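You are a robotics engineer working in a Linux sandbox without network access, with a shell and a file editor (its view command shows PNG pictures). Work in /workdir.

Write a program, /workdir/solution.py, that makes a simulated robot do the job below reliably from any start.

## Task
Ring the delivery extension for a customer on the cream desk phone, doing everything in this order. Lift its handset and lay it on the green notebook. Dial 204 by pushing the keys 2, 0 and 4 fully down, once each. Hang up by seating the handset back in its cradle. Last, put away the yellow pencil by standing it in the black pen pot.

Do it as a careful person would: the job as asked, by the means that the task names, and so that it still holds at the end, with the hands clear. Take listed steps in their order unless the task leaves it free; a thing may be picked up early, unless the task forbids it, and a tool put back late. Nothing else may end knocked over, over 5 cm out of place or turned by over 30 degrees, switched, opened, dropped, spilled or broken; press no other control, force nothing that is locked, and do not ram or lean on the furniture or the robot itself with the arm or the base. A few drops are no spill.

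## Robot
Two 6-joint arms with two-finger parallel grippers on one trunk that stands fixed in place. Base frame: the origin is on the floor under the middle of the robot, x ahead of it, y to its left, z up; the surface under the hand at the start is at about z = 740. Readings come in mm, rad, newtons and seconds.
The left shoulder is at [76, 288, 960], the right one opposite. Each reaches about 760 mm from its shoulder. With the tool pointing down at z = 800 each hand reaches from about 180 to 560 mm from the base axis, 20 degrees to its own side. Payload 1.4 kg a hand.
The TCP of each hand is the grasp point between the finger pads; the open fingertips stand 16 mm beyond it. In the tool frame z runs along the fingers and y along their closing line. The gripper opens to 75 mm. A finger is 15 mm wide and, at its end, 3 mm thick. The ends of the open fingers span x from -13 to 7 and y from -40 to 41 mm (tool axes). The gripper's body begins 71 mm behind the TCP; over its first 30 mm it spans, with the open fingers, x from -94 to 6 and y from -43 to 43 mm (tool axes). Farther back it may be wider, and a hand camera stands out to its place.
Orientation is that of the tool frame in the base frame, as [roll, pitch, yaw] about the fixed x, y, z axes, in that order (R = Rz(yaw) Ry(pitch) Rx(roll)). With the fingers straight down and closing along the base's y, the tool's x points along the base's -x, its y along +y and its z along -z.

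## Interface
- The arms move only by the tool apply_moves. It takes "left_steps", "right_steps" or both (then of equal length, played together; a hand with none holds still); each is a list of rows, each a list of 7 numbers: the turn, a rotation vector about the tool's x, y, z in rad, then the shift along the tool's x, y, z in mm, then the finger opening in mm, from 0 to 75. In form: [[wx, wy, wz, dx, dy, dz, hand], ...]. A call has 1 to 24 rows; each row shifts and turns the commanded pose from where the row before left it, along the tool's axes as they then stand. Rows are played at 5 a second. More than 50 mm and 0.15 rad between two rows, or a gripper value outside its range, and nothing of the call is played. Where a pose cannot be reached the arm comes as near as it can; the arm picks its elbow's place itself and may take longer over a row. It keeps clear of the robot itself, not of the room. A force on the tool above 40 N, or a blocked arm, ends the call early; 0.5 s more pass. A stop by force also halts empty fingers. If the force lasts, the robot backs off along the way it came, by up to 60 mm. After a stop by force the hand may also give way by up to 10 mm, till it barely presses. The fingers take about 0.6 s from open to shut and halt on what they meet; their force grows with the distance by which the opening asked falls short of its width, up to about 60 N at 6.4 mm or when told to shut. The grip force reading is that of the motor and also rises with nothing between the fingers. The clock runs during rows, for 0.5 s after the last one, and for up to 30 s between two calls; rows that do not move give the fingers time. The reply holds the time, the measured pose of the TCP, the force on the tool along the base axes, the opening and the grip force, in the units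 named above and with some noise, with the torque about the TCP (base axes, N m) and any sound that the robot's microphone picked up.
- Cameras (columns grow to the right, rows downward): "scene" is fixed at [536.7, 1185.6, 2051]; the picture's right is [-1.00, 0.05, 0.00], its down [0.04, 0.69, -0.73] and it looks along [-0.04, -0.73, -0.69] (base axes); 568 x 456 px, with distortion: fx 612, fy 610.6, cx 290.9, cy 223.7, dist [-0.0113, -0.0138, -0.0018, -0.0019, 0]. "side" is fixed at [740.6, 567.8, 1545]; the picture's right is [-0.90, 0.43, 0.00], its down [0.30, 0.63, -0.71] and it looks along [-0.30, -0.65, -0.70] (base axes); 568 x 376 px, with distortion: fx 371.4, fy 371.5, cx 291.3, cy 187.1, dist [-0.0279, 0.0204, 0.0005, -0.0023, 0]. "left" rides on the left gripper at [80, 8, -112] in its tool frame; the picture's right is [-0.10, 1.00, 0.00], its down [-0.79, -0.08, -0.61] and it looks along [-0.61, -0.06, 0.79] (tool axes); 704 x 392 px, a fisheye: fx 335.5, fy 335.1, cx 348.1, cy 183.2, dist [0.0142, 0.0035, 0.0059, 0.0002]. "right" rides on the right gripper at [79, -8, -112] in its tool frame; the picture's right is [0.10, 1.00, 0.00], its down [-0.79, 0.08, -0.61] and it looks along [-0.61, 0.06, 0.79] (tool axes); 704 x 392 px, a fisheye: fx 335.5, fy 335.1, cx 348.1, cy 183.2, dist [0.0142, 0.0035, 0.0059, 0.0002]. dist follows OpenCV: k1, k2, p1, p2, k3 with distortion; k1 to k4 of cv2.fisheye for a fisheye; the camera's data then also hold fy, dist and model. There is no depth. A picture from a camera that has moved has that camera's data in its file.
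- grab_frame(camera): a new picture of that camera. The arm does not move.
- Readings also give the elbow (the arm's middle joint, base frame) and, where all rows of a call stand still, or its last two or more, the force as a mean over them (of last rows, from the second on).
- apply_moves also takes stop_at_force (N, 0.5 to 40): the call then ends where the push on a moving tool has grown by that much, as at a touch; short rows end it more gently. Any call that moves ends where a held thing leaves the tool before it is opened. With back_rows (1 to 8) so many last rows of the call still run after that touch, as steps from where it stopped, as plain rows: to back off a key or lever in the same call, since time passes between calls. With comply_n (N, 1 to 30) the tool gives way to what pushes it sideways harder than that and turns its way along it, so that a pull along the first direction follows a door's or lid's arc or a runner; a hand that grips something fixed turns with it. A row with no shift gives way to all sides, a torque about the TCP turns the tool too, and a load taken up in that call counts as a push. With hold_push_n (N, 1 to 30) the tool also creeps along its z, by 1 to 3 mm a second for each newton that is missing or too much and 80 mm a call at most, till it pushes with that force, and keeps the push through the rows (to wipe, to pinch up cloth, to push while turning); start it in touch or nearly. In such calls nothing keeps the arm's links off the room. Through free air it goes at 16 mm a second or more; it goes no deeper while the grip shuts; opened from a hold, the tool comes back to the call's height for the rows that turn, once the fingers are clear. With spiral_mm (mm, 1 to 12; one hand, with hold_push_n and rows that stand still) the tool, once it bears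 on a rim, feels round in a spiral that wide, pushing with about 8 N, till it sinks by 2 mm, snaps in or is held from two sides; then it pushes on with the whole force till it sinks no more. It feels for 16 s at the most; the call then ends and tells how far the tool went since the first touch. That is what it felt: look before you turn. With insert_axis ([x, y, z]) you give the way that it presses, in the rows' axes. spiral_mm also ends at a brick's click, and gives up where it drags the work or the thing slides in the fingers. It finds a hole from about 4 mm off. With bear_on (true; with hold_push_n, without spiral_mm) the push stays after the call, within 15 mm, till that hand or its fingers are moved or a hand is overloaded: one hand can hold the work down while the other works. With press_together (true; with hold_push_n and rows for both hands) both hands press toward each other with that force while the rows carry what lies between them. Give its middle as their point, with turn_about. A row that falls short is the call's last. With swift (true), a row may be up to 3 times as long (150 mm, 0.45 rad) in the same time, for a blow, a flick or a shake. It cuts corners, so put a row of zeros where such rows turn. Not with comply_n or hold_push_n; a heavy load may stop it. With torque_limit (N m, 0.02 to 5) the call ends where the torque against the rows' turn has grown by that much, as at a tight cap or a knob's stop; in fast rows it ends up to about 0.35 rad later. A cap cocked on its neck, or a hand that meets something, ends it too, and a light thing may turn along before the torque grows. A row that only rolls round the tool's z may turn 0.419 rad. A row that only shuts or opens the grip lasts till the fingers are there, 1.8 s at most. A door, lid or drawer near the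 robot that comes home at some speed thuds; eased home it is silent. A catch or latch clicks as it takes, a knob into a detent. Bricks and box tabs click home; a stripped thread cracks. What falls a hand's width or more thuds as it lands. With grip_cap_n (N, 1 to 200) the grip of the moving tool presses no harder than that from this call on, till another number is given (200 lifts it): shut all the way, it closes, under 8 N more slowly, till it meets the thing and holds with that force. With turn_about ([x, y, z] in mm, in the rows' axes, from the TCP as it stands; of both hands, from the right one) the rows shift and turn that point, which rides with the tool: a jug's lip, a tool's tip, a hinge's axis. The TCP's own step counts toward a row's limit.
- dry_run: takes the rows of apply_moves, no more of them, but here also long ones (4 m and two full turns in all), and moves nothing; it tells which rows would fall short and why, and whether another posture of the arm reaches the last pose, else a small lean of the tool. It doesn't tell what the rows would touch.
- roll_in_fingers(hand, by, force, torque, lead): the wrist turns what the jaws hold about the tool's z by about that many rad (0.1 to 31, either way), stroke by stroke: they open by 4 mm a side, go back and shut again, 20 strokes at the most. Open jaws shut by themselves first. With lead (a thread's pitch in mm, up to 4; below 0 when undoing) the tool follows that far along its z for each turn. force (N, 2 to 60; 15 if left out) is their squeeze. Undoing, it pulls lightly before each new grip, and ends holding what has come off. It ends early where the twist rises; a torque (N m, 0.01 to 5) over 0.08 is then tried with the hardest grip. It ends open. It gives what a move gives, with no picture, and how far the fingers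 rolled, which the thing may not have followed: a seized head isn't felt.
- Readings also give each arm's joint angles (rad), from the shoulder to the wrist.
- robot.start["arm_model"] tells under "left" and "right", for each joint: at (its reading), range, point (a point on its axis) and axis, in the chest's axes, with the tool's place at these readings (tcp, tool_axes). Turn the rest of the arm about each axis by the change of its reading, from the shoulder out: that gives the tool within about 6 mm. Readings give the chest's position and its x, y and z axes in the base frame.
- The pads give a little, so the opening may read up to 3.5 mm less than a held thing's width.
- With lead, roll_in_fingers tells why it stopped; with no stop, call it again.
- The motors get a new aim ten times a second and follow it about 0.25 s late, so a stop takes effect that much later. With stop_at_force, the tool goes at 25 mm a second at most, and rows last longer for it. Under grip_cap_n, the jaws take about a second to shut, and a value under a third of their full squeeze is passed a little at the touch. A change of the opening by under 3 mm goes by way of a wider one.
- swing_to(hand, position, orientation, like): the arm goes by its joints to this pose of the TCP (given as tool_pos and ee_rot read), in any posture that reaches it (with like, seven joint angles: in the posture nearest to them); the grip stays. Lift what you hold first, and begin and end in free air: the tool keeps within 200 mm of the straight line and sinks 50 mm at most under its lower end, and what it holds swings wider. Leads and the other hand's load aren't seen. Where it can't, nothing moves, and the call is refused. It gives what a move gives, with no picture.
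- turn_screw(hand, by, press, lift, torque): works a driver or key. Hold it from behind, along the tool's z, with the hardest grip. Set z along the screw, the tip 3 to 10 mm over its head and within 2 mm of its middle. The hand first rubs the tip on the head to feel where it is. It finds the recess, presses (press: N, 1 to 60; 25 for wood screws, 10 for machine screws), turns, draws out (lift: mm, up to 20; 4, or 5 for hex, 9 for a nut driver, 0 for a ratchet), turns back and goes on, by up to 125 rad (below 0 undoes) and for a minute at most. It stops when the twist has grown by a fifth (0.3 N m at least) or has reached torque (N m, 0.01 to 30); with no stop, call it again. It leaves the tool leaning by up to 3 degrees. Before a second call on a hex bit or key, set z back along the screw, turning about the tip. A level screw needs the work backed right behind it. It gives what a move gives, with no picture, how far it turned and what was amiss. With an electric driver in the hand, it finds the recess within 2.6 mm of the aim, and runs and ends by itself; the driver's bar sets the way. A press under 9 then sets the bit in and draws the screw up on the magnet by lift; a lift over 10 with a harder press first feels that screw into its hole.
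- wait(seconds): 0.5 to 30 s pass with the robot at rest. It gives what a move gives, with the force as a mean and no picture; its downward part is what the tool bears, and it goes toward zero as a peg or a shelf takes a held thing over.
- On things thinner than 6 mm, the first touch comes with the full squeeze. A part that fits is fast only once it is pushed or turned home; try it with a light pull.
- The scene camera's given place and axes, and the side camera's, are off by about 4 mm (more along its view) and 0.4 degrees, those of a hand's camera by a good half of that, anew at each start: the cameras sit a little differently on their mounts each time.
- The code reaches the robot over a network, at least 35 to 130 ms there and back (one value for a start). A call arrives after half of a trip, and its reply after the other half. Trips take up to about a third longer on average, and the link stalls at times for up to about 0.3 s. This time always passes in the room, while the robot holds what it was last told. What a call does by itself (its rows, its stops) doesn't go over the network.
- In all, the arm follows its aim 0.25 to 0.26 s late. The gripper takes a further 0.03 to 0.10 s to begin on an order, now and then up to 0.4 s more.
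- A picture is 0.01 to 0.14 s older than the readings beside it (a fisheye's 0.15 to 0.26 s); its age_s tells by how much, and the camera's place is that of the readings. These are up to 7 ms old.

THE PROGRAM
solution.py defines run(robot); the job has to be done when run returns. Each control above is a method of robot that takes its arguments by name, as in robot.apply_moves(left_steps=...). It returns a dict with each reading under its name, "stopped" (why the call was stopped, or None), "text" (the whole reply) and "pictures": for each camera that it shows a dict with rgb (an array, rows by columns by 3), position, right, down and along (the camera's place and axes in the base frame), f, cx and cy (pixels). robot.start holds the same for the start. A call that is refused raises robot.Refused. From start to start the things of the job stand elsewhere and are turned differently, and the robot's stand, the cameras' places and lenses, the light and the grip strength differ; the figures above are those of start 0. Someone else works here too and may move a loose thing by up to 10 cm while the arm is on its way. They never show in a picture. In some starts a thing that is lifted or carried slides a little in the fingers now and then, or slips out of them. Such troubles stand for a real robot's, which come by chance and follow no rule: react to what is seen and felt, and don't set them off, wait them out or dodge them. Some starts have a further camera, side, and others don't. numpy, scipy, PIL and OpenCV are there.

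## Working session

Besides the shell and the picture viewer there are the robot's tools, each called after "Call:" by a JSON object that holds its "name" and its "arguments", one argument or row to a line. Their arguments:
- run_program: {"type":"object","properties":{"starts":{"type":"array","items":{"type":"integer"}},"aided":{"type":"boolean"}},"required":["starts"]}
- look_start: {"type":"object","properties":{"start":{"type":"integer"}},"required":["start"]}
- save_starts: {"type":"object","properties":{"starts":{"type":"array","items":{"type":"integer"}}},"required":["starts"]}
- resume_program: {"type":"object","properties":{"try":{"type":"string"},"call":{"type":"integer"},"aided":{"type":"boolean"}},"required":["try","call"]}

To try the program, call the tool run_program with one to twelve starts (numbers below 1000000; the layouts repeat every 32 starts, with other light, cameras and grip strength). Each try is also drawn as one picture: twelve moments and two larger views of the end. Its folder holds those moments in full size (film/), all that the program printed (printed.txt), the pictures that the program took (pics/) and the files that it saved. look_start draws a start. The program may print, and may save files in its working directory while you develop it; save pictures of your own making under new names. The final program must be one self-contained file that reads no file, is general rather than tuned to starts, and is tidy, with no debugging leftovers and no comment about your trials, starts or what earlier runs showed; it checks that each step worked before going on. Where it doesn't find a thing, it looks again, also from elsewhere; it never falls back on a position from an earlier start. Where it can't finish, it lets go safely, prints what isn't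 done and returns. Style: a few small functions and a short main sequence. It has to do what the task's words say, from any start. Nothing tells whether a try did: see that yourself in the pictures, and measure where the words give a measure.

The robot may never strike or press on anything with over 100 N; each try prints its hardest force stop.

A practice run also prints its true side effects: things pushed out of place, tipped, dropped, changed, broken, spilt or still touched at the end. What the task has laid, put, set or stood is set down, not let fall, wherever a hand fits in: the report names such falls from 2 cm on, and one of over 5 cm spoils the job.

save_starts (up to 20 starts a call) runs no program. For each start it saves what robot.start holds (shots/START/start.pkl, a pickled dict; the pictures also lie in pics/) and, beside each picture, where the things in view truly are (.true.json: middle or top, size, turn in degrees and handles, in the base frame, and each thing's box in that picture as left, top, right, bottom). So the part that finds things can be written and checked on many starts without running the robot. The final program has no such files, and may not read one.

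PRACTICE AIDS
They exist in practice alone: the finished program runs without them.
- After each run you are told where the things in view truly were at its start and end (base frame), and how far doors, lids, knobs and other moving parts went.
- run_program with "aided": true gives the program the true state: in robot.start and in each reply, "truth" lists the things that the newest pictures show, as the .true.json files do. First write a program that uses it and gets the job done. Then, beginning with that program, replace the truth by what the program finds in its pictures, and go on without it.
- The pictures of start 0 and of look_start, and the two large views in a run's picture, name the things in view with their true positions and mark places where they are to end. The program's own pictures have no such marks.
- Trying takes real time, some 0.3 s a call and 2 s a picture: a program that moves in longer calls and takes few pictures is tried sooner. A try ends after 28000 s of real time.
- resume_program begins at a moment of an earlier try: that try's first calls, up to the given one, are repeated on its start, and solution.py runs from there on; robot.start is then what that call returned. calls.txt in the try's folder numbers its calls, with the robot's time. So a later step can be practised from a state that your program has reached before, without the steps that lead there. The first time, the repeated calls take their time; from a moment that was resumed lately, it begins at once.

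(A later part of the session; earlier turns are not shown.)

Call:
{"name": "run_program", "arguments": {
  "starts": [100,101,102,103,104,105,106,107],
  "aided": true
}}

```text
start 100: the program ran to its end; ended at 265 s after 236 calls; force stops 0; side effects: none; picture: runs/015_start100/film.png
truly, at the start (base frame, mm): coaching phone handset middle [731.0, -11.0, 856.0], turned -90.0 degrees; notebook middle [376.0, 58.0, 746.0], turned -108.0 degrees; coaching phone two key middle [726.0, -114.0, 823.0], slid to 0.0 (shut 0.0, open 2.0); coaching phone zero key middle [691.0, -114.0, 780.0], slid to 0.0 (shut 0.0, open 2.0); coaching phone four key middle [715.0, -93.0, 809.0], slid to 0.0 (shut 0.0, open 2.0); coaching phone cradle top [746.0, -11.0, 844.0], turned -90.0 degrees; pencil middle [400.0, -191.0, 743.0], turned -180.0 degrees; pen pot middle [480.0, -290.0, 787.0], turned -154.0 degrees; ballpoint middle [482.0, -265.0, 805.0], turned -64.0 degrees; ballpoint middle [501.0, -305.0, 805.0], turned -64.0 degrees; mug middle [640.0, -270.0, 787.0], turned 20.0 degrees
truly, at the end (base frame, mm): coaching phone handset middle [367.0, 44.0, 772.0], turned -102.0 degrees; notebook middle [376.0, 58.0, 746.0], turned -108.0 degrees; coaching phone two key middle [726.0, -114.0, 823.0], slid to 0.0 (shut 0.0, open 2.0); coaching phone zero key middle [691.0, -114.0, 780.0], slid to 0.0 (shut 0.0, open 2.0); coaching phone four key middle [715.0, -93.0, 809.0], slid to 0.0 (shut 0.0, open 2.0); coaching phone cradle top [746.0, -11.0, 844.0], turned -90.0 degrees; pencil middle [400.0, -191.0, 743.0], turned -180.0 degrees; pen pot middle [480.0, -290.0, 787.0], turned -154.0 degrees; ballpoint middle [482.0, -265.0,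 805.0], turned -64.0 degrees; ballpoint middle [501.0, -305.0, 805.0], turned -64.0 degrees
truly, parts that move: coaching phone two key slides from 0 (shut) to 2 (open) mm: 0 at the start, 0 to 1.5 on the way, 0 at the end; coaching phone zero key slides from 0 (shut) to 2 (open) mm: 0 at the start, 0 to 1.5 on the way, 0 at the end; coaching phone four key slides from 0 (shut) to 2 (open) mm: 0 at the start, 0 to 1.5 on the way, 0 at the end; coaching phone speaker key slides from 0 (shut) to 2 (open) mm: 0 at the start, 0 to 0 on the way, 0 at the end; coaching phone hash key slides from 0 (shut) to 2 (open) mm: 0 at the start, 0 to 0 on the way, 0 at the end; coaching phone star key slides from 0 (shut) to 2 (open) mm: 0 at the start, 0 to 0 on the way, 0 at the end; coaching phone nine key slides from 0 (shut) to 2 (open) mm: 0 at the start, 0 to 0 on the way, 0 at the end; coaching phone eight key slides from 0 (shut) to 2 (open) mm: 0 at the start, 0 to 0 on the way, 0 at the end

start 101: the program ran to its end; ended at 332 s after 317 calls; force stops 0; side effects: none; picture: runs/015_start101/film.png
truly, at the start (base frame, mm): coaching phone handset middle [681.0, 89.0, 856.0], turned -90.0 degrees; notebook middle [390.0, 212.0, 746.0], turned 179.0 degrees; coaching phone two key middle [676.0, -14.0, 823.0], slid to 0.0 (shut 0.0, open 2.0); coaching phone zero key middle [641.0, -14.0, 780.0], slid to 0.0 (shut 0.0, open 2.0); coaching phone four key middle [665.0, 7.0, 809.0], slid to 0.0 (shut 0.0, open 2.0); coaching phone cradle top [696.0, 89.0, 844.0], turned -90.0 degrees; pencil middle [350.0, -91.0, 743.0], turned 180.0 degrees; pen pot middle [421.0, -159.0, 787.0], turned 21.0 degrees; ballpoint middle [401.0, -143.0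, 805.0], turned 111.0 degrees; ballpoint middle [418.0, -184.0, 805.0], turned 111.0 degrees; mug middle [590.0, -170.0, 787.0], turned 20.0 degrees
truly, at the end (base frame, mm): coaching phone handset middle [682.0, 90.0, 856.0], turned -90.0 degrees; notebook middle [390.0, 212.0, 746.0], turned 179.0 degrees; coaching phone two key middle [677.0, -14.0, 823.0], slid to 0.0 (shut 0.0, open 2.0); coaching phone zero key middle [641.0, -13.0, 780.0], slid to 0.0 (shut 0.0, open 2.0); coaching phone four key middle [665.0, 8.0, 809.0], slid to 0.0 (shut 0.0, open 2.0); coaching phone cradle top [697.0, 89.0, 844.0], turned -90.0 degrees; pencil middle [440.0, -153.0, 818.0], turned 112.0 degrees; pen pot middle [422.0, -159.0, 787.0], turned 22.0 degrees; ballpoint middle [419.0, -184.0, 805.0], turned 112.0 degrees; ballpoint middle [402.0, -143.0, 805.0], turned 112.0 degrees; sponge middle [560.0, -310.0, 756.0]; mug middle [590.0, -170.0, 787.0], turned 20.0 degrees
truly, parts that move: coaching phone two key slides from 0 (shut) to 2 (open) mm: 0 at the start, 0 to 1.5 on the way, 0 at the end; coaching phone zero key slides from 0 (shut) to 2 (open) mm: 0 at the start, 0 to 1.5 on the way, 0 at the end; coaching phone four key slides from 0 (shut) to 2 (open) mm: 0 at the start, 0 to 1.5 on the way, 0 at the end; coaching phone redial key slides from 0 (shut) to 2 (open) mm: 0 at the start, 0 to 0 on the way, 0 at the end; coaching phone star key slides from 0 (shut) to 2 (open) mm: 0 at the start, 0 to 0 on the way, 0 at the end; coaching phone seven key slides from 0 (shut) to 2 (open) mm: 0 at the start, 0 to 0 on the way, 0 at the end; coaching phone mail key slides from 0 (shut) to 2 (open) mm: 0 at the start, 0 to 0 on the way, 0 at the end; coaching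 phone eight key slides from 0 (shut) to 2 (open) mm: 0 at the start, 0 to 0 on the way, 0 at the end

start 102: the program ran to its end; ended at 363 s after 363 calls; force stops 0; side effects: none; picture: runs/015_start102/film.png
truly, at the start (base frame, mm): coaching phone handset middle [681.0, 39.0, 856.0], turned -90.0 degrees; notebook middle [417.0, 135.0, 746.0], turned -152.0 degrees; coaching phone two key middle [676.0, -64.0, 823.0], slid to 0.0 (shut 0.0, open 2.0); coaching phone zero key middle [641.0, -64.0, 780.0], slid to 0.0 (shut 0.0, open 2.0); coaching phone four key middle [665.0, -43.0, 809.0], slid to 0.0 (shut 0.0, open 2.0); coaching phone cradle top [696.0, 39.0, 844.0], turned -90.0 degrees; pencil middle [350.0, -141.0, 743.0], turned 180.0 degrees; pen pot middle [461.0, -262.0, 787.0], turned 2.0 degrees; ballpoint middle [448.0, -241.0, 805.0], turned 92.0 degrees; ballpoint middle [450.0, -285.0, 805.0], turned 92.0 degrees; return form middle [745.0, 300.0, 744.0], its own corners [[606.0, 408.0, 744.0], [606.0, 192.0, 745.0], [885.0, 192.0, 744.0], [885.0, 408.0, 744.0]], 100% lying open; letter tray middle [745.0, 300.0, 772.0], turned -90.0 degrees; coaching phone redial key middle [658.0, -12.0, 801.0], slid to 0.0 (shut 0.0, open 2.0); coaching phone mail key middle [676.0, -12.0, 823.0], slid to 0.0 (shut 0.0, open 2.0); coaching phone star key middle [641.0, -43.0, 780.0], slid to 0.0 (shut 0.0, open 2.0); mug middle [590.0, -220.0, 787.0], turned 20.0 degrees
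truly, at the end (base frame, mm): coaching phone handset middle [681.0, 42.0, 856.0], turned -90.0 degrees; notebook middle [417.0, 135.0, 746.0], turned -152.0 degrees; coaching phone two key middle [677.0, -64.0, 823.0], slid to 0.0 (shut 0.0, open 2.0); coaching phone zero key middle [641.0, -64.0, 780.0], slid to 0.0 (shut 0.0, open 2.0); coaching phone four key middle [665.0, -43.0, 809.0], slid to 0.0 (shut 0.0, open 2.0); coaching phone cradle top [696.0, 39.0, 844.0], turned -90.0 degrees; pencil middle [488.0, -263.0, 818.0], turned 94.0 degrees; pen pot middle [468.0, -262.0, 787.0], turned 4.0 degrees; ballpoint middle [462.0, -286.0, 803.0], turned 94.0 degrees; ballpoint middle [459.0, -241.0, 803.0], turned 94.0 degrees; sponge middle [560.0, -360.0, 756.0]; mug middle [590.0, -220.0, 787.0], turned 20.0 degrees
truly, parts that move: coaching phone two key slides from 0 (shut) to 2 (open) mm: 0 at the start, 0 to 1.5 on the way, 0 at the end; coaching phone zero key slides from 0 (shut) to 2 (open) mm: 0 at the start, 0 to 1.5 on the way, 0 at the end; coaching phone four key slides from 0 (shut) to 2 (open) mm: 0 at the start, 0 to 1.5 on the way, 0 at the end; coaching phone redial key slides from 0 (shut) to 2 (open) mm: 0 at the start, 0 to 0 on the way, 0 at the end; coaching phone mail key slides from 0 (shut) to 2 (open) mm: 0 at the start, 0 to 0 on the way, 0 at the end; coaching phone star key slides from 0 (shut) to 2 (open) mm: 0 at the start, 0 to 0 on the way, 0 at the end; coaching phone seven key slides from 0 (shut) to 2 (open) mm: 0 at the start, 0 to 0 on the way, 0 at the end; coaching phone one key slides from 0 (shut) to 2 (open) mm: 0 at the start, 0 to 0 on the way, 0 at the end

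start 103: the program ran to its end; ended at 367 s after 365 calls; force stops 0; side effects: none; picture: runs/015_start103/film.png
truly, at the start (base frame, mm): coaching phone handset middle [681.0, 89.0, 856.0], turned -90.0 degrees; notebook middle [401.0, 265.0, 746.0], turned -159.0 degrees; coaching phone two key middle [676.0, -14.0, 823.0], slid to 0.0 (shut 0.0, open 2.0); coaching phone zero key middle [641.0, -14.0, 780.0], slid to 0.0 (shut 0.0, open 2.0); coaching phone four key middle [665.0, 7.0, 809.0], slid to 0.0 (shut 0.0, open 2.0); coaching phone cradle top [696.0, 89.0, 844.0], turned -90.0 degrees; pencil middle [350.0, -91.0, 743.0], turned 180.0 degrees; pen pot middle [440.0, -220.0, 787.0], turned -136.0 degrees; ballpoint middle [433.0, -196.0, 805.0], turned -46.0 degrees; ballpoint middle [464.0, -227.0, 805.0], turned -46.0 degrees; mug middle [590.0, -170.0, 787.0], turned 20.0 degrees
truly, at the end (base frame, mm): coaching phone handset middle [682.0, 89.0, 856.0], turned -90.0 degrees; notebook middle [401.0, 265.0, 746.0], turned -159.0 degrees; coaching phone two key middle [677.0, -14.0, 823.0], slid to 0.0 (shut 0.0, open 2.0); coaching phone zero key middle [641.0, -13.0, 780.0], slid to 0.0 (shut 0.0, open 2.0); coaching phone four key middle [665.0, 7.0, 809.0], slid to 0.0 (shut 0.0, open 2.0); coaching phone cradle top [697.0, 89.0, 844.0], turned -90.0 degrees; pencil middle [448.0, -203.0, 817.0], turned 81.0 degrees; pen pot middle [440.0, -220.0, 787.0], turned -136.0 degrees; ballpoint middle [433.0, -196.0, 805.0], turned -46.0 degrees; ballpoint middle [464.0, -227.0, 805.0], turned -46.0 degrees; sponge middle [560.0, -310.0, 756.0]; mug middle [590.0, -170.0, 787.0], turned 20.0 degrees
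truly, parts that move: coaching phone two key slides from 0 (shut) to 2 (open) mm: 0 at the start, 0 to 1.5 on the way, 0 at the end; coaching phone zero key slides from 0 (shut) to 2 (open) mm: 0 at the start, 0 to 1.5 on the way, 0 at the end; coaching phone four key slides from 0 (shut) to 2 (open) mm: 0 at the start, 0 to 1.5 on the way, 0 at the end; coaching phone redial key slides from 0 (shut) to 2 (open) mm: 0 at the start, 0 to 0 on the way, 0 at the end; coaching phone star key slides from 0 (shut) to 2 (open) mm: 0 at the start, 0 to 0 on the way, 0 at the end; coaching phone seven key slides from 0 (shut) to 2 (open) mm: 0 at the start, 0 to 0 on the way, 0 at the end; coaching phone mail key slides from 0 (shut) to 2 (open) mm: 0 at the start, 0 to 0 on the way, 0 at the end; coaching phone eight key slides from 0 (shut) to 2 (open) mm: 0 at the start, 0 to 0 on the way, 0 at the end

start 104: the program ran to its end; ended at 349 s after 333 calls; force stops 0; side effects: none; picture: runs/015_start104/film.png
truly, at the start (base frame, mm): coaching phone handset middle [489.0, 474.0, 856.0], turned -45.0 degrees; notebook middle [388.0, 293.0, 746.0], turned -44.0 degrees; coaching phone two key middle [559.0, 398.0, 823.0], slid to 0.0 (shut 0.0, open 2.0); coaching phone zero key middle [534.0, 372.0, 780.0], slid to 0.0 (shut 0.0, open 2.0); coaching phone four key middle [536.0, 404.0, 809.0], slid to 0.0 (shut 0.0, open 2.0); coaching phone cradle top [500.0, 484.0, 844.0], turned -45.0 degrees; pencil middle [383.0, 112.0, 743.0], turned -135.0 degrees; pen pot middle [511.0, 81.0, 787.0], turned 105.0 degrees; return form middle [350.0, 704.0, 744.0], its own corners [[175.0, 681.0, 744.0], [328.0, 529.0, 745.0], [525.0, 726.0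, 744.0], [372.0, 879.0, 744.0]], 100% lying open; letter tray middle [350.0, 704.0, 772.0], turned -45.0 degrees; ballpoint middle [493.0, 64.0, 805.0], turned -165.0 degrees; ballpoint middle [536.0, 75.0, 805.0], turned -165.0 degrees; coaching phone mail key middle [522.0, 434.0, 823.0], slid to 0.0 (shut 0.0, open 2.0); coaching phone redial key middle [509.0, 422.0, 801.0], slid to 0.0 (shut 0.0, open 2.0)
truly, at the end (base frame, mm): coaching phone handset middle [502.0, 491.0, 881.0], turned -45.0 degrees; notebook middle [388.0, 293.0, 746.0], turned -44.0 degrees; coaching phone two key middle [559.0, 398.0, 823.0], slid to 0.0 (shut 0.0, open 2.0); coaching phone zero key middle [533.0, 373.0, 780.0], slid to 0.0 (shut 0.0, open 2.0); coaching phone four key middle [536.0, 404.0, 809.0], slid to 0.0 (shut 0.0, open 2.0); coaching phone cradle top [500.0, 485.0, 844.0], turned -45.0 degrees; pencil middle [544.0, 80.0, 832.0], turned 124.0 degrees; pen pot middle [512.0, 81.0, 787.0], turned 105.0 degrees; coaching phone mail key middle [522.0, 435.0, 823.0], slid to 0.0 (shut 0.0, open 2.0); coaching phone redial key middle [509.0, 422.0, 801.0], slid to 0.0 (shut 0.0, open 2.0); coaching phone one key middle [544.0, 413.0, 823.0], slid to 0.0 (shut 0.0, open 2.0); coaching phone seven key middle [527.0, 396.0, 795.0], slid to 0.0 (shut 0.0, open 2.0); coaching phone five key middle [550.0, 390.0, 809.0], slid to 0.0 (shut 0.0, open 2.0); coaching phone star key middle [519.0, 388.0, 780.0], slid to 0.0 (shut 0.0, open 2.0); coaching phone eight key middle [542.0, 381.0, 795.0], slid to 0.0 (shut 0.0, open 2.0); coaching phone three key middle [574.0, 383.0, 823.0], slid to 0.0 (shut 0.0, open 2.0)
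truly, parts that move: coaching phone two key slides from 0 (shut) to 2 (open) mm: 0 at the start, 0 to 1.5 on the way, 0 at the end; coaching phone zero key slides from 0 (shut) to 2 (open) mm: 0 at the start, 0 to 1.5 on the way, 0 at the end; coaching phone four key slides from 0 (shut) to 2 (open) mm: 0 at the start, 0 to 1.5 on the way, 0 at the end; coaching phone mail key slides from 0 (shut) to 2 (open) mm: 0 at the start, 0 to 0 on the way, 0 at the end; coaching phone redial key slides from 0 (shut) to 2 (open) mm: 0 at the start, 0 to 0 on the way, 0 at the end; coaching phone one key slides from 0 (shut) to 2 (open) mm: 0 at the start, 0 to 0 on the way, 0 at the end; coaching phone seven key slides from 0 (shut) to 2 (open) mm: 0 at the start, 0 to 0 on the way, 0 at the end; coaching phone five key slides from 0 (shut) to 2 (open) mm: 0 at the start, 0 to 0 on the way, 0 at the end

start 105: the program ran to its end; ended at 450 s after 441 calls; force stops 0; side effects: none; picture: runs/015_start105/film.png
truly, at the start (base frame, mm): coaching phone handset middle [681.0, 139.0, 856.0], turned -90.0 degrees; notebook middle [402.0, 263.0, 746.0], turned -145.0 degrees; coaching phone two key middle [676.0, 36.0, 823.0], slid to 0.0 (shut 0.0, open 2.0); coaching phone zero key middle [641.0, 36.0, 780.0], slid to 0.0 (shut 0.0, open 2.0); coaching phone four key middle [665.0, 57.0, 809.0], slid to 0.0 (shut 0.0, open 2.0); coaching phone cradle top [696.0, 139.0, 844.0], turned -90.0 degrees; pencil middle [350.0, -41.0, 743.0], turned -180.0 degrees; pen pot middle [370.0, -199.0, 787.0], turned 19.0 degrees; ballpoint middle [365.0, -224.0, 805.0], turned 109.0 degrees; ballpoint middle [351.0, -182.0, 805.0], turned 109.0 degrees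; sponge middle [560.0, -260.0, 756.0]; ticket card middle [570.0, -430.0, 740.0], turned -87.0 degrees; mug middle [590.0, -120.0, 787.0], turned 20.0 degrees; ink pad middle [714.0, -270.0, 748.0], turned -90.0 degrees; extension card middle [560.0, -590.0, 740.0], turned -94.0 degrees; pencil middle [715.0, -445.0, 743.0], turned 178.0 degrees
truly, at the end (base frame, mm): coaching phone handset middle [682.0, 140.0, 856.0], turned -91.0 degrees; notebook middle [402.0, 263.0, 746.0], turned -145.0 degrees; coaching phone two key middle [677.0, 37.0, 823.0], slid to 0.0 (shut 0.0, open 2.0); coaching phone zero key middle [641.0, 38.0, 780.0], slid to 0.0 (shut 0.0, open 2.0); coaching phone four key middle [665.0, 58.0, 809.0], slid to 0.0 (shut 0.0, open 2.0); coaching phone cradle top [698.0, 140.0, 844.0], turned -91.0 degrees; pencil middle [397.0, -203.0, 818.0], turned 119.0 degrees; pen pot middle [375.0, -198.0, 787.0], turned 21.0 degrees; ballpoint middle [375.0, -221.0, 803.0], turned 111.0 degrees; ballpoint middle [355.0, -182.0, 805.0], turned 111.0 degrees; sponge middle [560.0, -260.0, 756.0]
truly, parts that move: coaching phone two key slides from 0 (shut) to 2 (open) mm: 0 at the start, 0 to 1.5 on the way, 0 at the end; coaching phone zero key slides from 0 (shut) to 2 (open) mm: 0 at the start, 0 to 1.5 on the way, 0 at the end; coaching phone four key slides from 0 (shut) to 2 (open) mm: 0 at the start, 0 to 1.5 on the way, 0 at the end; coaching phone redial key slides from 0 (shut) to 2 (open) mm: 0 at the start, 0 to 0 on the way, 0 at the end; coaching phone star key slides from 0 (shut) to 2 (open) mm: 0 at the start, 0 to 0 on the way, 0 at the end; coaching phone seven key slides from 0 (shut) to 2 (open) mm: 0 at the start, 0 to 0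 on the way, 0 at the end; coaching phone mail key slides from 0 (shut) to 2 (open) mm: 0 at the start, 0 to 0 on the way, 0 at the end; coaching phone eight key slides from 0 (shut) to 2 (open) mm: 0 at the start, 0 to 0 on the way, 0 at the end

start 106: the program ran to its end; ended at 348 s after 317 calls; force stops 0; side effects: none; picture: runs/015_start106/film.png
truly, at the start (base frame, mm): coaching phone handset middle [681.0, 89.0, 856.0], turned -90.0 degrees; notebook middle [340.0, 216.0, 746.0], turned 77.0 degrees; coaching phone two key middle [676.0, -14.0, 823.0], slid to 0.0 (shut 0.0, open 2.0); coaching phone zero key middle [641.0, -14.0, 780.0], slid to 0.0 (shut 0.0, open 2.0); coaching phone four key middle [665.0, 7.0, 809.0], slid to 0.0 (shut 0.0, open 2.0); coaching phone cradle top [696.0, 89.0, 844.0], turned -90.0 degrees; pencil middle [350.0, -91.0, 743.0], turned -180.0 degrees; pen pot middle [440.0, -108.0, 787.0], turned 18.0 degrees; ballpoint middle [435.0, -133.0, 805.0], turned 108.0 degrees; sponge middle [560.0, -310.0, 756.0]; ballpoint middle [422.0, -91.0, 805.0], turned 108.0 degrees; mug middle [590.0, -170.0, 787.0], turned 20.0 degrees; ticket card middle [570.0, -480.0, 740.0], turned -87.0 degrees; ink pad middle [714.0, -320.0, 748.0], turned -90.0 degrees; coaching phone speaker key middle [641.0, -69.0, 780.0], slid to 0.0 (shut 0.0, open 2.0); coaching phone mute key middle [658.0, -69.0, 801.0], slid to 0.0 (shut 0.0, open 2.0)
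truly, at the end (base frame, mm): coaching phone handset middle [682.0, 86.0, 856.0], turned -90.0 degrees; notebook middle [340.0, 216.0, 746.0], turned 77.0 degrees; coaching phone two key middle [677.0, -13.0, 823.0], slid to 0.0 (shut 0.0, open 2.0); coaching phone zero key middle [641.0, -13.0, 780.0], slid to 0.0 (shut 0.0, open 2.0); coaching phone four key middle [665.0, 8.0, 809.0], slid to 0.0 (shut 0.0, open 2.0); coaching phone cradle top [697.0, 90.0, 844.0], turned -90.0 degrees; pencil middle [455.0, -93.0, 818.0], turned 70.0 degrees; pen pot middle [440.0, -108.0, 787.0], turned 18.0 degrees; ballpoint middle [435.0, -133.0, 805.0], turned 108.0 degrees; ballpoint middle [422.0, -91.0, 805.0], turned 108.0 degrees; sponge middle [560.0, -310.0, 756.0]; mug middle [590.0, -170.0, 787.0], turned 20.0 degrees
truly, parts that move: coaching phone two key slides from 0 (shut) to 2 (open) mm: 0 at the start, 0 to 1.5 on the way, 0 at the end; coaching phone zero key slides from 0 (shut) to 2 (open) mm: 0 at the start, 0 to 1.5 on the way, 0 at the end; coaching phone four key slides from 0 (shut) to 2 (open) mm: 0 at the start, 0 to 1.5 on the way, 0 at the end; coaching phone speaker key slides from 0 (shut) to 2 (open) mm: 0 at the start, 0 to 0 on the way, 0 at the end; coaching phone mute key slides from 0 (shut) to 2 (open) mm: 0 at the start, 0 to 0 on the way, 0 at the end; coaching phone redial key slides from 0 (shut) to 2 (open) mm: 0 at the start, 0 to 0 on the way, 0 at the end; coaching phone mail key slides from 0 (shut) to 2 (open) mm: 0 at the start, 0 to 0 on the way, 0 at the end; coaching phone star key slides from 0 (shut) to 2 (open) mm: 0 at the start, 0 to 0 on the way, 0 at the end

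start 107: the program ran to its end; ended at 475 s after 454 calls; force stops 0; side effects: none; picture: runs/015_start107/film.png
truly, at the start (base frame, mm): coaching phone handset middle [681.0, 139.0, 856.0], turned -90.0 degrees; notebook middle [301.0, 202.0, 746.0], turned 179.0 degrees; coaching phone two key middle [676.0, 36.0, 823.0], slid to 0.0 (shut 0.0, open 2.0); coaching phone zero key middle [641.0, 36.0, 780.0], slid to 0.0 (shut 0.0, open 2.0); coaching phone four key middle [665.0, 57.0, 809.0], slid to 0.0 (shut 0.0, open 2.0); coaching phone cradle top [696.0, 139.0, 844.0], turned -90.0 degrees; pencil middle [350.0, -41.0, 743.0], turned -180.0 degrees; pen pot middle [398.0, -202.0, 787.0], turned -146.0 degrees; ballpoint middle [421.0, -213.0, 805.0], turned -56.0 degrees; ballpoint middle [396.0, -177.0, 805.0], turned -56.0 degrees; sponge middle [560.0, -260.0, 756.0]; ticket card middle [570.0, -430.0, 740.0], turned -87.0 degrees; mug middle [590.0, -120.0, 787.0], turned 20.0 degrees; ink pad middle [714.0, -270.0, 748.0], turned -90.0 degrees; extension card middle [560.0, -590.0, 740.0], turned -94.0 degrees; pencil middle [715.0, -445.0, 743.0], turned 178.0 degrees
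truly, at the end (base frame, mm): coaching phone handset middle [681.0, 142.0, 856.0], turned -90.0 degrees; notebook middle [301.0, 202.0, 746.0], turned 179.0 degrees; coaching phone two key middle [677.0, 37.0, 823.0], slid to 0.0 (shut 0.0, open 2.0); coaching phone zero key middle [641.0, 37.0, 780.0], slid to 0.0 (shut 0.0, open 2.0); coaching phone four key middle [665.0, 58.0, 809.0], slid to 0.0 (shut 0.0, open 2.0); coaching phone cradle top [697.0, 139.0, 844.0], turned -90.0 degrees; pencil middle [418.0, -198.0, 818.0], turned 125.0 degrees; pen pot middle [398.0, -202.0, 787.0], turned -146.0 degrees; ballpoint middle [420.0, -213.0, 805.0], turned -56.0 degrees; ballpoint middle [396.0, -177.0, 805.0], turned -56.0 degrees; sponge middle [560.0, -260.0, 756.0]
truly, parts that move: coaching phone two key slides from 0 (shut) to 2 (open) mm: 0 at the start, 0 to 1.5 on the way, 0 at the end; coaching phone zero key slides from 0 (shut) to 2 (open) mm: 0 at the start, 0 to 1.5 on the way, 0 at the end; coaching phone four key slides from 0 (shut) to 2 (open) mm: 0 at the start, 0 to 1.5 on the way, 0 at the end; coaching phone redial key slides from 0 (shut) to 2 (open) mm: 0 at the start, 0 to 0 on the way, 0 at the end; coaching phone star key slides from 0 (shut) to 2 (open) mm: 0 at the start, 0 to 0 on the way, 0 at the end; coaching phone seven key slides from 0 (shut) to 2 (open) mm: 0 at the start, 0 to 0 on the way, 0 at the end; coaching phone mail key slides from 0 (shut) to 2 (open) mm: 0 at the start, 0 to 0 on the way, 0 at the end; coaching phone eight key slides from 0 (shut) to 2 (open) mm: 0 at the start, 0 to 0 on the way, 0 at the end
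```

```bash
cd /workdir; cat > dev/sm.sh <<'E'
#!/bin/sh
# sm.sh run  -> condensed log
sed -E 's/^(-?[0-9]+\.[0-9] )+//' /workdir/runs/$1/debug.txt | grep -v "track\| offs \|overview\|chose\|search phone\|heard: click\|align" | cut -c1-${2:-170}
E
chmod +x dev/sm.sh; dev/sm.sh 015_start100; echo; dev/sm.sh 015_start104
```

```text
[0] ===== get_ready
[26] ===== lay_handset
[31] inspect green notebook 0.94 ([362.0, 47.0], 155) ([376.0, 58.0, 746.0], -108.0, 0)
[45] at grasp [-0.2 -1.4 -0.4]
[47] take 41.4
[49] held handset 41.4 [744.7 -11.4 843.1] 0 50 err [-1.1 -0.4  0.8  0.1 -0.1 -0.1]
[53] held handset 41.4 [738.7  -8.9 880.8] -3 47 err [ 0.4 -0.5  1.2  1.2 -0.  -1.7]
[59] held handset 41.4 [362.6  46.6 798.4] -13 0 err [-3.4 -0.2 -2.   0.   0.8 -0.8]
[76] touch [ 0.  -0.4 -1.6]
[79] held handset 41.4 [361.6  46.2 752. ] -13 0 err [-3.2 -1.5 -1.5  0.1 -0.  -1.2]
[80] let go at [362.5  45.4 752.4]
[86] under green notebook 0.57 ([368.0, 57.0], 162) ([376.0, 58.0, 746.0], -108.0, 0)
[86] on notebook? handset 0.74 [367.7  46.4 752.9] -13 0 err [ 1.9 -0.3  0.4  0.2  0.2 -0.7]
[86] place notebook
[86] ===== ring
[101] text height 36.83
[113]  push 4 4.88 [-0.7  1.4 -1.1]
[121] text height 26.34
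[124] text height 26.35
[135]  push 4 3.56 [-1.3  0.5 -1.1]
[143] text height 21.75
[147] text height 21.86
[159]  push 4 4.48 [-0.3  1.3 -1.5]
[167] text height 13.68
[170] ===== hang_up
[174] under green notebook 0.57 ([368.0, 55.0], 160) ([376.0, 58.0, 746.0], -108.0, 0)
[174] on notebook? handset 0.74 [366.7  45.  752.9] -13 0 err [ 1.3 -1.9  0.4  0.1  0.4 -1. ]
[174] place notebook
[178] near handset 0.73 [362.8  46.2 753. ] -13 0 err [-3.  -1.7  0.5  0.4  0.1 -1. ]
[181] near handset 0.55 [363.2  47.7 751.8] -13 -1 err [-2.3 -0.2 -0.7  0.5  1.2 -1.1]
[183] take 41.8
[185] held handset 41.8 [363.9  44.8 752.6] -13 0 err [-2.1 -0.6 -0.9 -0.1 -0.3 -1.2]
Not done: hang up, stand the pencil in the pot (the phone was not found).

[0] ===== get_ready
[33] ===== lay_handset
[38] inspect green notebook 0.92 ([389.0, 288.0], 48) ([388.0, 293.0, 746.0], -44.0, 0)
[53] at grasp [ 0.3 -0.7 -0.7]
[56] take 41.5
[58] held handset 41.5 [501.5 486.1 844.2] 45 50 err [ 2.1  1.1 -1.4  0.1 -0.1  0.1]
[62] held handset 41.5 [495.2 484.7 893.9] 44 49 err [ 3.7  2.4 -1.5  0.9  0.2  0.3]
[69] held handset 41.5 [390.9 287.9 800.3] 36 0 err [-0.1  0.  -1.2 -0.1  0.8  0.5]
[85] touch [-0.3 -0.5 -0.2]
[88] held handset 41.5 [388.6 287.1 754.3] 35 0 err [ 0.1 -1.  -1.2 -0.1  1.1  0.3]
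[89] let go at [389.  287.2 754.4]
[95] under green notebook 0.57 ([387.0, 288.0], 48) ([388.0, 293.0, 746.0], -44.0, 0)
[95] on notebook? handset 0.92 [385.  284.4 752.9] 35 -2 err [-3.7 -1.   0.4 -0.3  1.8 -0. ]
[95] place notebook
[95] ===== ring
[111] text height 36.71
[121]  push 4 3.45 [-0.1  1.3  0. ]
[126] text height 26.15
[130] text height 25.44
[142]  push 4 5.51 [-1.3  0.4 -0.5]
[149] text height 21.52
[152] text height 21.72
[163]  push 4 4.36 [-0.3  2.7 -0.3]
[168] text height 13.5
[171] ===== hang_up
[175] under green notebook 0.56 ([385.0, 286.0], 48) ([388.0, 293.0, 746.0], -44.0, 0)
[175] on notebook? handset 0.9 [384.7 282.1 753. ] 35 -2 err [-5.1 -2.7  0.5 -0.4  2.  -0.2]
[175] place notebook
[181] near handset 0.83 [380.4 280.8 755.9] 36 1 err [-11.   -1.5   3.4   0.   -1.2   0.5]
[186] near handset 0.98 [380.8 281.9 754.3] 35 1 err [-9.8 -1.2  1.8  0.8 -0.9  0.3]
[190] take 41.5
[192] held handset 41.5 [380.5 281.1 755.3] 36 1 err [-11.    0.2   1.8  -0.3  -1.5   0.6]
[206] held handset 41.5 [494.6 481.3 868.7] 45 50 err [-8.5  1.3  0.3 -0.2 -2.8 -0.1]
[215] touch [17.9 -0.4  5.8]
[217] held handset 41.5 [506.7 493.  860.8] 45 50 err [-8.2  3.1  0.1 -0.1 -2.5 -0.2]
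[223] held handset 41.5 [495.8 486.8 876.6] 44 50 err [-8.8  0.6  0.4  0.4 -2.9  0.2]
[233] touch [27.7  3.3  3.2]
[235] held handset 41.5 [510.4 501.1 866.9] 46 51 err [-8.   2.8 -0.3 -0.5 -2.9  0.7]
[240] slide [22.6  2.1  5.7]
[243] held handset 41.5 [507.8 497.2 865.1] 47 52 err [-8.4  0.7  0.3 -0.8 -2.8  1.1]
[244] let go at [508.7 497.5 867.2]
[249] seated? True 0.51 [2.  2.8 0. ] rough 0.66 [2.  4.5 7.9]
[249] seat handset 0.51 [502.6 485.3 842.1] 44 50 err [-32.   -4.2  -2.7  -0.7   0.3  -0.5]
[250] display 0.28
[250] ===== stow_pencil
[256] inspect pen pot 0.89 ([511.0, 84.0], 15) ([511.0, 81.0, 787.0], 105.0, 0)
[261] inspect yellow pencil 0.91 ([385.0, 110.0], 132) ([383.0, 112.0, 743.0], -135.0, 90)
[262] pinch [-0.5  0.  -0.8] clear 38.11
[267] near yellow pencil 0.6 ([383.0, 106.0], 135) ([383.0, 112.0, 743.0], -135.0, 90)
[271] near yellow pencil 0.87 ([387.0, 102.0], 135) ([383.0, 112.0, 743.0], -135.0, 90)
[285] touch [ 1.4 -0.6  0.8]
[287] take 6.0
[290] held 6.0 est [387.  103.8 781.8] 135 -0 pencil ([382.0, 111.0, 779.0], -134.0, 90)
[294] over pen pot 0.75 ([513.0, 76.0], 15) ([511.0, 81.0, 787.0], 105.0, 0)
[296] held 6.0 est [518.5  77.6 972.2] 135 0 pencil ([511.0, 82.0, 970.0], -135.0, 91)
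[302] held 6.0 est [513.3  75.9 940.4] -96 90 pencil ([511.0, 75.0, 950.0], 125.0, 178)
[321] touch [517.7  76.3 733.7]
[324] held 6.0 est [543.6  82.3 822.8] 16 72 pencil ([544.0, 80.0, 832.0], 124.0, 163)
[331] in pot? 0.86 0.19
[331] stowed pencil ([544.0, 80.0, 832.0], 124.0, 163)
```

```bash
cd /workdir && for s in 101 102 103 105 106 107; do echo "--- $s"; dev/sm.sh 015_start$s | grep -v "text height\|inspect\|=====\|under\|pinch\|let go\|pencil (" | cut -c1-130 | sed 's/handset //' | awk '!/ held / || /err/' | sed -E 's/held [0-9.]+ \[[^]]*\] -?[0-9]+ -?[0-9]+ //' | tr -s ' ' | tr '\n' ';' ; echo; done; tail -22 runs/015_start100/debug.txt | cut -c1-150
```

```text
--- 101
[37] at grasp [ 0.2 -0.9 -0.9];[40] take 41.5;[42] err [ 1.2 2.1 -3.7 -0.5 -0. -0.7];[46] err [ 2.7 1.9 -3. -0.2 -0.1 -1.3];[50] err [ 0.6 0.1 -2.4 0.2 1.1 -0.9];[67] touch [ 0.5 -1.2 -2.5];[70] err [ 1. 0.3 -2.6 0. 1. -0.7];[77] on notebook? 0.9 [381. 200.6 753. ] -76 1 err [ 2.4 -2.8 0.5 0.1 -0.6 -0.9];[77] place notebook;[107] push 4 4.05 [ 0.5 -1.8 -0.6];[132] push 4 5.12 [-0.5 1.6 -0.9];[154] push 4 4.16 [-0.3 2.6 -1.8];[169] on notebook? 0.88 [380.2 198.2 753. ] -76 1 err [ 4.5 -4.4 0.5 0.3 -0.9 -1.2];[169] place notebook;[173] near 0.8 [383.2 203.5 755.1] -76 5 err [-1.9 0.3 2.5 -0.4 -5.1 -0.5];[177] near 0.87 [382. 207.7 752.9] -76 4 err [-5.4 0.1 0.3 -0. -3.5 -0.8];[182] take 41.5;[184] err [ 1.3 1.4 -2.4 0.1 -0.1 -0.6];[200] err [ 7.8 0.2 1.8 -0.9 -0. -0.5];[211] touch [14.1 0.1 2. ];[213] err [ 7. 2.8 0.2 0.3 0.5 -0.2];[221] slide [3.8 0.1 4.4];[224] err [ 7.8 -0.5 1.4 -0.6 -0.1 -0.7];[232] seated? True 0.66 [1. 0.6 0. ] rough 0.82 [ 0.8 2.3 12.9];[232] seat 0.66 [700.9 87.9 843. ] -1 50 err [ 2.3 -1.6 -3.3 -1. 0.1 -0.9];[233] display 0.75;[253] near yellow pencil 0.73 ([347.0, -98.0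], 90) ([350.0, -91.0, 743.0], 180.0, 90);[257] near yellow pencil 0.69 ([347.0, -98.0], 90) ([350.0, -91.0, 743.0], 180.0, 90);[272] touch [-1.6 0.9 3.5];[274] take 6.2;[281] over pen pot 0.6 ([419.0, -163.0], 22) ([421.0, -159.0, 787.0], 21.0, 0);[305] touch [ 429. -158.1 740. ];[315] in pot? 0.91 0.17;
--- 102
[46] at grasp [ 1.5 2.6 -1.4];[48] take 41.6;[50] err [ 1. -3. 0.2 -0.8 -0.6 -0.6];[54] err [ 2.4 -1.9 0.9 0.1 -0.6 -2. ];[60] err [-0.3 -0.2 -1.9 -0.2 1.1 -1.1];[77] touch [ 1.6 -0.6 -2. ];[80] err [-0.1 -1.6 -1.7 0.2 0.6 -1. ];[87] on notebook? 0.81 [409.4 122.9 753. ] -49 -1 err [ 5.2 -5.3 0.5 0.1 0.5 -0.8];[87] place notebook;[118] push 4 4.81 [ 0.5 1.4 -1.2];[142] push 4 5.12 [ 0.5 4. -0.9];[163] push 4 3.9 [-0.7 -1.1 -0.8];[176] on notebook? 0.82 [404.4 125.2 753. ] -49 0 err [-0.1 -7.5 0.5 0.2 0. -1. ];[176] place notebook;[182] near 0.73 [408.1 127.7 754. ] -49 3 err [-0.9 -2.7 1.5 -0.4 -2.9 -0.6];[187] near 0.67 [408.7 128.1 753.4] -49 2 err [-0.4 -2.4 0.9 0.3 -1.9 -0.8];[192] take 41.6;[194] err [ 0.1 -1.6 -1.7 0.1 -0.7 -1. ];[216] err [ 2.3 -2.2 0.6 -0. -0.3 -0.1];[223] touch [18.9 -1. 9.1];[225] err [ 2.4 0.8 -0.7 -0. -0.4 -0.6];[237] err [ 2.9 0.6 -0.3 -0.2 -1. -0. ];[249] touch [28.6 1.3 -0.1];[251] err [ 2.1 0.9 -0.8 0.1 -0.6 0.2];[265] slide [2. 4. 1.3];[268] err [ 2.4 0.5 -0.5 -0. -1. -0.7];[275] seated? True 0.76 [ 0.3 3.5 -0. ] rough 0.83 [-3.7 4.1 5.9];[275] seat 0.76 [696.5 34.7 842.4] -1 50 err [-0.5 -6.8 -1.1 -1. 0.1 -0.9];[276] display 0.71;[296] near yellow pencil 0.78 ([347.0, -148.0], 90) ([350.0, -141.0, 743.0], 180.0, 90);[301] near yellow pencil 0.7 ([347.0, -148.0], 90) ([350.0, -141.0, 743.0], 180.0, 90);[315] touch [-2.2 1.1 3.9];[317] take 5.9;[324] over pen pot 0.65 ([459.0, -265.0], 2) ([461.0, -262.0, 787.0], 2.0, 0);[350] touch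 [ 470.4 -263.5 736.5];[361] in pot? 0.87 0.16;
--- 103
[43] at grasp [-0.9 0.7 -1.7];[48] take 41.5;[50] err [ 4.8 -0.7 -3.2 0. -0.4 0.1];[54] err [ 9.4 -0.6 0. 0.1 1.3 -0.7];[58] err [ 5.6 1.7 1.4 -0.2 1.5 -0.5];[72] touch [1.1 0.1 3.7];[75] err [ 7. 0.8 1.3 0.3 1.5 -0.4];[82] on notebook? 0.87 [388.4 265.9 752.9] -51 -1 err [ 3.8 -2.3 0.4 0.2 0.7 0.3];[82] place notebook;[109] push 4 3.21 [ 0.7 -0.5 -0.2];[132] push 4 4.58 [-0.7 0.1 -0.1];[154] push 4 3.56 [ 0.8 2.5 -1.1];[167] on notebook? 0.89 [385.2 267.4 752.9] -51 -1 err [ 0.6 -3.7 0.4 -0.1 0.8 0.4];[167] place notebook;[171] near 0.77 [392.1 265.1 756. ] -51 3 err [ 5.2 0. 3.5 -0. -2.6 0.4];[174] near 0.75 [392. 265. 753.5] -51 1 err [ 6. -0.2 1. 0.4 -0.9 0.3];[179] take 41.7;[181] err [ 6.7 1.5 3.9 0.6 0.5 -0.4];[194] err [ 9.7 1.8 2.4 0.6 -0. 0.6];[203] touch [16.7 0.3 6.2];[205] err [ 9.9 2.4 1.5 0.5 -0.2 0.4];[216] err [ 9. 1.3 2.7 0.2 -0.3 0.4];[224] touch [26.2 0.7 7.2];[226] err [ 9.2 2.3 2.1 0.2 -0.3 0.5];[236] err [ 9.1 -0.2 3.1 -0. 0.2 0.1];[240] touch [24.1 -4.6 15.7];[242] err [ 9.1 2. 2. 0.5 -0.7 0.7];[253] err [ 9.1 1.5 2.3 0.1 -0.1 0.3];[262] touch [20.5 -0.9 6.5];[264] err [ 9. 2. 1.4 0.1 -0.5 0.5];[274] slide [ 5.5 -0.8 9.3];[277] err [ 8.5 -0.2 2.9 -0.2 -0.3 0.6];[284] seated? True 0.64 [ 0.9 -0. 0. ] rough 0.82 [-2.1 1.3 12.7];[284] seat 0.64 [701.9 88.4 842.6] -1 50 err [ 2.7 -0.4 -4.4 -0.5 0.3 -0.5];[285] display 0.7;[305] near yellow pencil 0.74 ([347.0, -98.0], 90) ([350.0, -91.0, 743.0], 180.0, 90);[308] near yellow pencil 0.69 ([347.0, -96.0], 90) ([350.0, -91.0, 743.0], 180.0, 90);[321] touch [-2.2 2. 5.4];[323] take 6.1;[330] over pen pot 0.61 ([437.0, -224.0], 45) ([440.0, -220.0, 787.0], -136.0, 0);[353] touch [ 442.7 -222.1 738.3];[363] in pot? 0.8 0.17;
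--- 105
[42] at grasp [-0.5 0.7 -0.4];[44] take 41.5;[46] err [ 1.7 3.7 -2.8 -0.7 0.3 -0.6];[50] err [ 4. 2.6 -2. -0.1 -0.1 -0.9];[54] err [-1.1 -0.6 -2.2 0.4 1.3 -1. ];[71] touch [ 1.9 -1.6 -1.5];[74] err [-0.4 -1.8 -2.3 -0.2 1.1 -0.8];[81] on notebook? 0.82 [405.3 249.3 753. ] -38 -1 err [ 7.1 -3.2 0.5 0. 0.7 0.2];[81] place notebook;[112] push 4 2.65 [-1.8 0.7 -0.8];[138] push 4 2.7 [-1.2 0.8 -0.7];[158] push 4 1.89 [ 1.3 0.4 -1.5];[171] on notebook? 0.81 [404.4 246.6 752.9] -38 -1 err [ 8.1 -5.8 0.4 -0.3 0.8 -0.2];[171] place notebook;[176] near 0.7 [402.3 254.5 755.8] -38 3 err [-0.3 -1. 3.3 -0.1 -3. 0.2];[181] near 0.67 [402.1 254.3 754.5] -38 2 err [ 0.4 -1.1 2. -0.4 -1.7 -0.1];[184] take 41.8;[186] err [ 2. -0.6 0.3 0.1 -0.7 -0.5];[201] err [ 5.8 3.9 -2.3 0.2 -1. 0.4];[213] touch [20.3 -2.1 0.1];[215] err [ 4.7 3.8 -2.9 0.3 -0.6 -0. ];[223] slide [ 9.4 -1.9 1.2];[226] err [ 5.6 3.1 -2.3 0.4 -0.8 -0.1];[233] seated? True 0.69 [ 0.7 -1.3 0. ] rough 0.7 [ 4.5 1. 12.3];[233] seat 0.69 [699.3 137.7 842.6] -1 50 err [ 1.6 0.1 -3.2 -0.9 0.1 -0.6];[234] display 0.81;[254] at grasp [-0.4 -0.7 -0.4];[256] take 41.5;[258] err [ 2.7 3.2 -3.4 -0.6 0.1 -0.5];[262] err [ 3.7 2.4 -1.8 -0.3 0.1 -1. ];[268] err [ 0.9 -1.3 -0.6 -0. 1.1 -1. ];[285] touch [ 1.8 -0.5 -1.5];[288] err [-0.4 -1.7 -0.9 -0.3 1.3 -1.1];[295] on notebook? 0.81 [401.7 250.6 753. ] -38 -1 err [ 7. -4.2 0.5 0. 0.8 -0.2];[295] place notebook;[299] near 0.73 [398.4 256.4 755.4] -38 2 err [-0.5 -1.5 2.9 -0.3 -2.1 -0.3];[303] near 0.67 [398.1 256. 753.5] -38 1 err [ 0. -1.9 1. -0.4 -1.1 -0.5];[309] take 41.5;[311] err [ 0. -2.3 -1.4 -0.2 0.2 -1.1];[326] err [ 9.2 3.6 1.2 -0.2 0.6 0.2];[336] touch [17.4 -0.9 3.1];[338] err [ 7.4 3.7 0.3 -0. 0.4 -0. ];[347] slide [ 5.5 -0.3 6.9];[350] err [ 8.2 2.6 1.7 -0.2 0.2 0.2];[357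] seated? True 0.7 [0.6 0.3 0. ] rough 0.81 [-0.2 1.5 9.7];[357] seat 0.7 [699.8 138.7 842.9] -2 50 err [ 1.5 -0.6 -2.6 -0.8 0.1 -0.6];[358] display 0.77;[378] near yellow pencil 0.72 ([349.0, -49.0], 88) ([350.0, -41.0, 743.0], -180.0, 90);[382] near yellow pencil 0.69 ([349.0, -47.0], 90) ([350.0, -41.0, 743.0], -180.0, 90);[396] touch [-0.9 0.8 4.9];[398] take 6.0;[405] over pen pot 0.69 ([370.0, -206.0], 15) ([370.0, -199.0, 787.0], 19.0, 0);[429] touch [ 381.2 -201.9 737.7];[439] in pot? 0.92 0.17;
--- 106
[42] at grasp [ 0.2 0.8 -0.4];[44] take 41.6;[46] err [ 0.6 -1.4 -0.2 -0.4 -0.1 -0.4];[50] err [ 2.6 -1.8 0.6 0.2 -0.4 -0.9];[55] err [-1.6 1. -2.2 0.1 0.2 -0.6];[72] touch [ 1.4 1.3 -1.9];[75] err [-1.7 1.5 -2. -0. 0.3 -0.4];[82] on notebook? 0.77 [345.6 221.8 753. ] -8 -1 err [ 4.9 1.5 0.5 -0.1 0.9 -0.2];[82] place notebook;[111] push 4 3.83 [ 1.4 3.8 -2.2];[133] push 4 3.29 [ 0.2 0.8 -1.4];[156] push 4 4.22 [-1.8 2.3 -1.8];[169] on notebook? 0.79 [345. 220.6 753. ] -8 -1 err [ 4.4 0.2 0.5 -0.1 0.8 -0.4];[169] place notebook;[173] near 0.76 [339.3 222.7 754.1] -8 1 err [-2.5 1.4 1.6 0.1 -1.4 -0.1];[176] near 0.74 [339.5 223.9 752.9] -8 1 err [-2.3 2.3 0.4 0.7 -0.9 -0. ];[181] take 41.6;[183] err [-1.8 0.3 -2.3 -0. 0.4 -1.5];[198] err [ 1.1 -2.9 0.3 -0.5 -0.4 -0.3];[211] touch [20.1 -1. -1.7];[213] err [ 1.4 -0.9 -1.6 -0.1 -0.3 -0.5];[223] slide [ 3.1 -2. -0. ];[226] err [ 1.8 -0.7 0.1 -0.4 -0.4 -0.4];[233] seated? True 0.6 [ 0.4 -3.6 0. ] rough 0.75 [-6.3 -3. -1.2];[233] seat 0.6 [697.1 87.2 843.5] -1 50 err [ 0.2 1.6 -0.1 -0.8 0. -0.7];[234] display 0.76;[254] near yellow pencil 0.76 ([349.0, -97.0], 90) ([350.0, -91.0, 743.0], -180.0, 90);[260] near yellow pencil 0.7 ([347.0, -93.0], 90) ([350.0, -91.0, 743.0], -180.0, 90);[273] touch [-0.8 1.1 5.8];[275] take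 6.2;[282] over pen pot 0.61 ([421.0, -116.0], 20) ([440.0, -108.0, 787.0], 18.0, 0);[305] touch [ 429.6 -110.8 739.5];[315] in pot? 0.91 0.16;
--- 107
[46] at grasp [-2.6 0.7 -2.2];[48] take 41.6;[50] err [ 1.3 0.3 -0.7 -0.2 -0.3 -0.3];[54] err [ 2.7 0.5 -0.4 0. -0.7 -0.5];[59] err [ 2.6 -1.6 -1.3 -0. 1.3 -1. ];[76] touch [ 0.1 -0.2 -1.4];[79] err [ 1.7 -1.7 -1.5 0.2 0.8 -1. ];[86] on notebook? 0.76 [294.3 194.8 753. ] -73 0 err [ 3.1 -3.8 0.5 -0.1 -0.2 -0.1];[86] place notebook;[111] push 4 2.63 [-0.5 -0.5 -0.8];[135] push 4 4.03 [ 0.2 1. -0.7];[161] push 4 5.21 [-0.5 2.9 -2.1];[177] on notebook? 0.79 [293. 193.4 753. ] -74 0 err [ 4. -5.4 0.5 -0.2 -0.4 -0.6];[177] place notebook;[182] near 0.76 [296.8 197.1 755.4] -73 5 err [-0.6 -0.7 2.8 -0.2 -5. -0. ];[186] near 0.79 [295.8 198.5 753.3] -73 3 err [-1.1 -1.6 0.8 0.8 -2.6 -0.2];[191] take 41.6;[193] err [ 2.4 -1.8 -0.9 0.1 -0.5 -0.9];[212] err [ 2.9 2.4 -0.9 0. -0.8 -0.2];[223] touch [20.9 -1.1 1.2];[225] err [ 2.1 2.9 -0.8 0.4 -0.4 0.5];[232] slide [11.3 -0.4 3.1];[235] err [ 2.8 1.9 -1.1 0.4 -0.9 0.6];[244] seated? True 0.62 [ 0.5 -2.8 0. ] rough 0.65 [-0.3 1.1 16.6];[244] seat 0.62 [699.2 137.3 842.7] -1 50 err [ 1.5 0.6 -3. -0.5 0. -0.4];[245] display 0.8;[262] at grasp [-0.3 -0.9 -0.2];[266] take 41.6;[268] err [ 2.5 2.2 -2. -0.1 -0.1 -0.2];[272] err [ 3.9 1.6 -2.1 0.3 -0.4 -1. ];[276] err [ 2.8 -0.8 -1.5 0.2 1.2 -0.7];[293] touch [ 0.2 -0. -1.8];[296] err [ 2.7 -1.3 -1.8 -0.2 -0.2 -1.2];[303] on notebook? 0.84 [290.9 194.5 753. ] -75 0 err [ 3.6 -3.3 0.5 0.1 -0.4 -0.5];[303] place notebook;[307] near 0.76 [292.9 196.1 755.3] -75 4 err [ 0.9 -0.7 2.7 -0.3 -4.2 -0.3];[311] near 0.77 [290.9 201.9 753.1] -76 3 err [-4.6 -1.7 0.6 0.9 -2.6 -0.6];[316] take 41.6;[318] err [ 1.5 -2.4 -1.9 -0.5 0.2 -1. ];[336] err [ 2.3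 0.9 -1.4 -0.4 0. -0.2];[348] touch [15. -0.4 -0.1];[350] err [ 1.2 2.7 -3.1 0.6 0.2 -0. ];[360] slide [-1.2 0.4 2.2];[363] err [ 1.9 0.6 -1.2 -0.2 -0.2 -0.6];[372] seated? True 0.77 [0.4 2.8 0. ] rough 0.85 [-1.1 3.5 5.8];[372] seat 0.77 [700.1 140. 842.3] 0 50 err [ 1.8 -1.8 -4. -0.4 0.1 -0.3];[373] display 0.77;[393] near yellow pencil 0.71 ([351.0, -48.0], 90) ([350.0, -41.0, 743.0], -180.0, 90);[397] near yellow pencil 0.66 ([351.0, -48.0], 90) ([350.0, -41.0, 743.0], -180.0, 90);[409] touch [-0.7 -0.1 3.6];[411] take 6.1;[418] over pen pot 0.62 ([399.0, -206.0], 32) ([398.0, -202.0, 787.0], -146.0, 0);[442] touch [ 407.2 -205.4 737.5];[452] in pot? 0.85 0.16;
[174] on notebook? handset 0.74 [366.7  45.  752.9] -13 0 err [ 1.3 -1.9  0.4  0.1  0.4 -1. ]
[174] place notebook
[178] near handset 0.73 [362.8  46.2 753. ] -13 0 err [-3.  -1.7  0.5  0.4  0.1 -1. ]
[181] near handset 0.55 [363.2  47.7 751.8] -13 -1 err [-2.3 -0.2 -0.7  0.5  1.2 -1.1]
[183] take 41.8
[185] held handset 41.8 [363.9  44.8 752.6] -13 0 err [-2.1 -0.6 -0.9 -0.1 -0.3 -1.2]
[190] track False 162 198
[190] left offs [-0.   0.2  0.   0.4 -1.3  5.8] [1.6 7.7 0.3] phone [0.5 0.  0.9] -0.3
[194] track False 167 230
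[194] track True 171 231
[199] search phone 0.52 [ 708.2 -111.   803.1] 0.0
[202] track False 87 253
[202] track True 68 215
[205] search phone 0.41 [ 706.3 -108.   800.8] 0.0
[208] track False 94 257
[208] track True 99 239
[211] search phone 0.24 [702.4 225.  796.2] 0.0
[214] search phone 0.57 [ 710.1 -111.   805.4] 0.0
[217] track False 115 251
[217] track True 95 236
Not done: hang up, stand the pencil in the pot (the phone was not found).
0.5 0.7 0.2 0.3 0.6 1.0 0.9 1.0 0.7 0.8 2.3 4.2 
```

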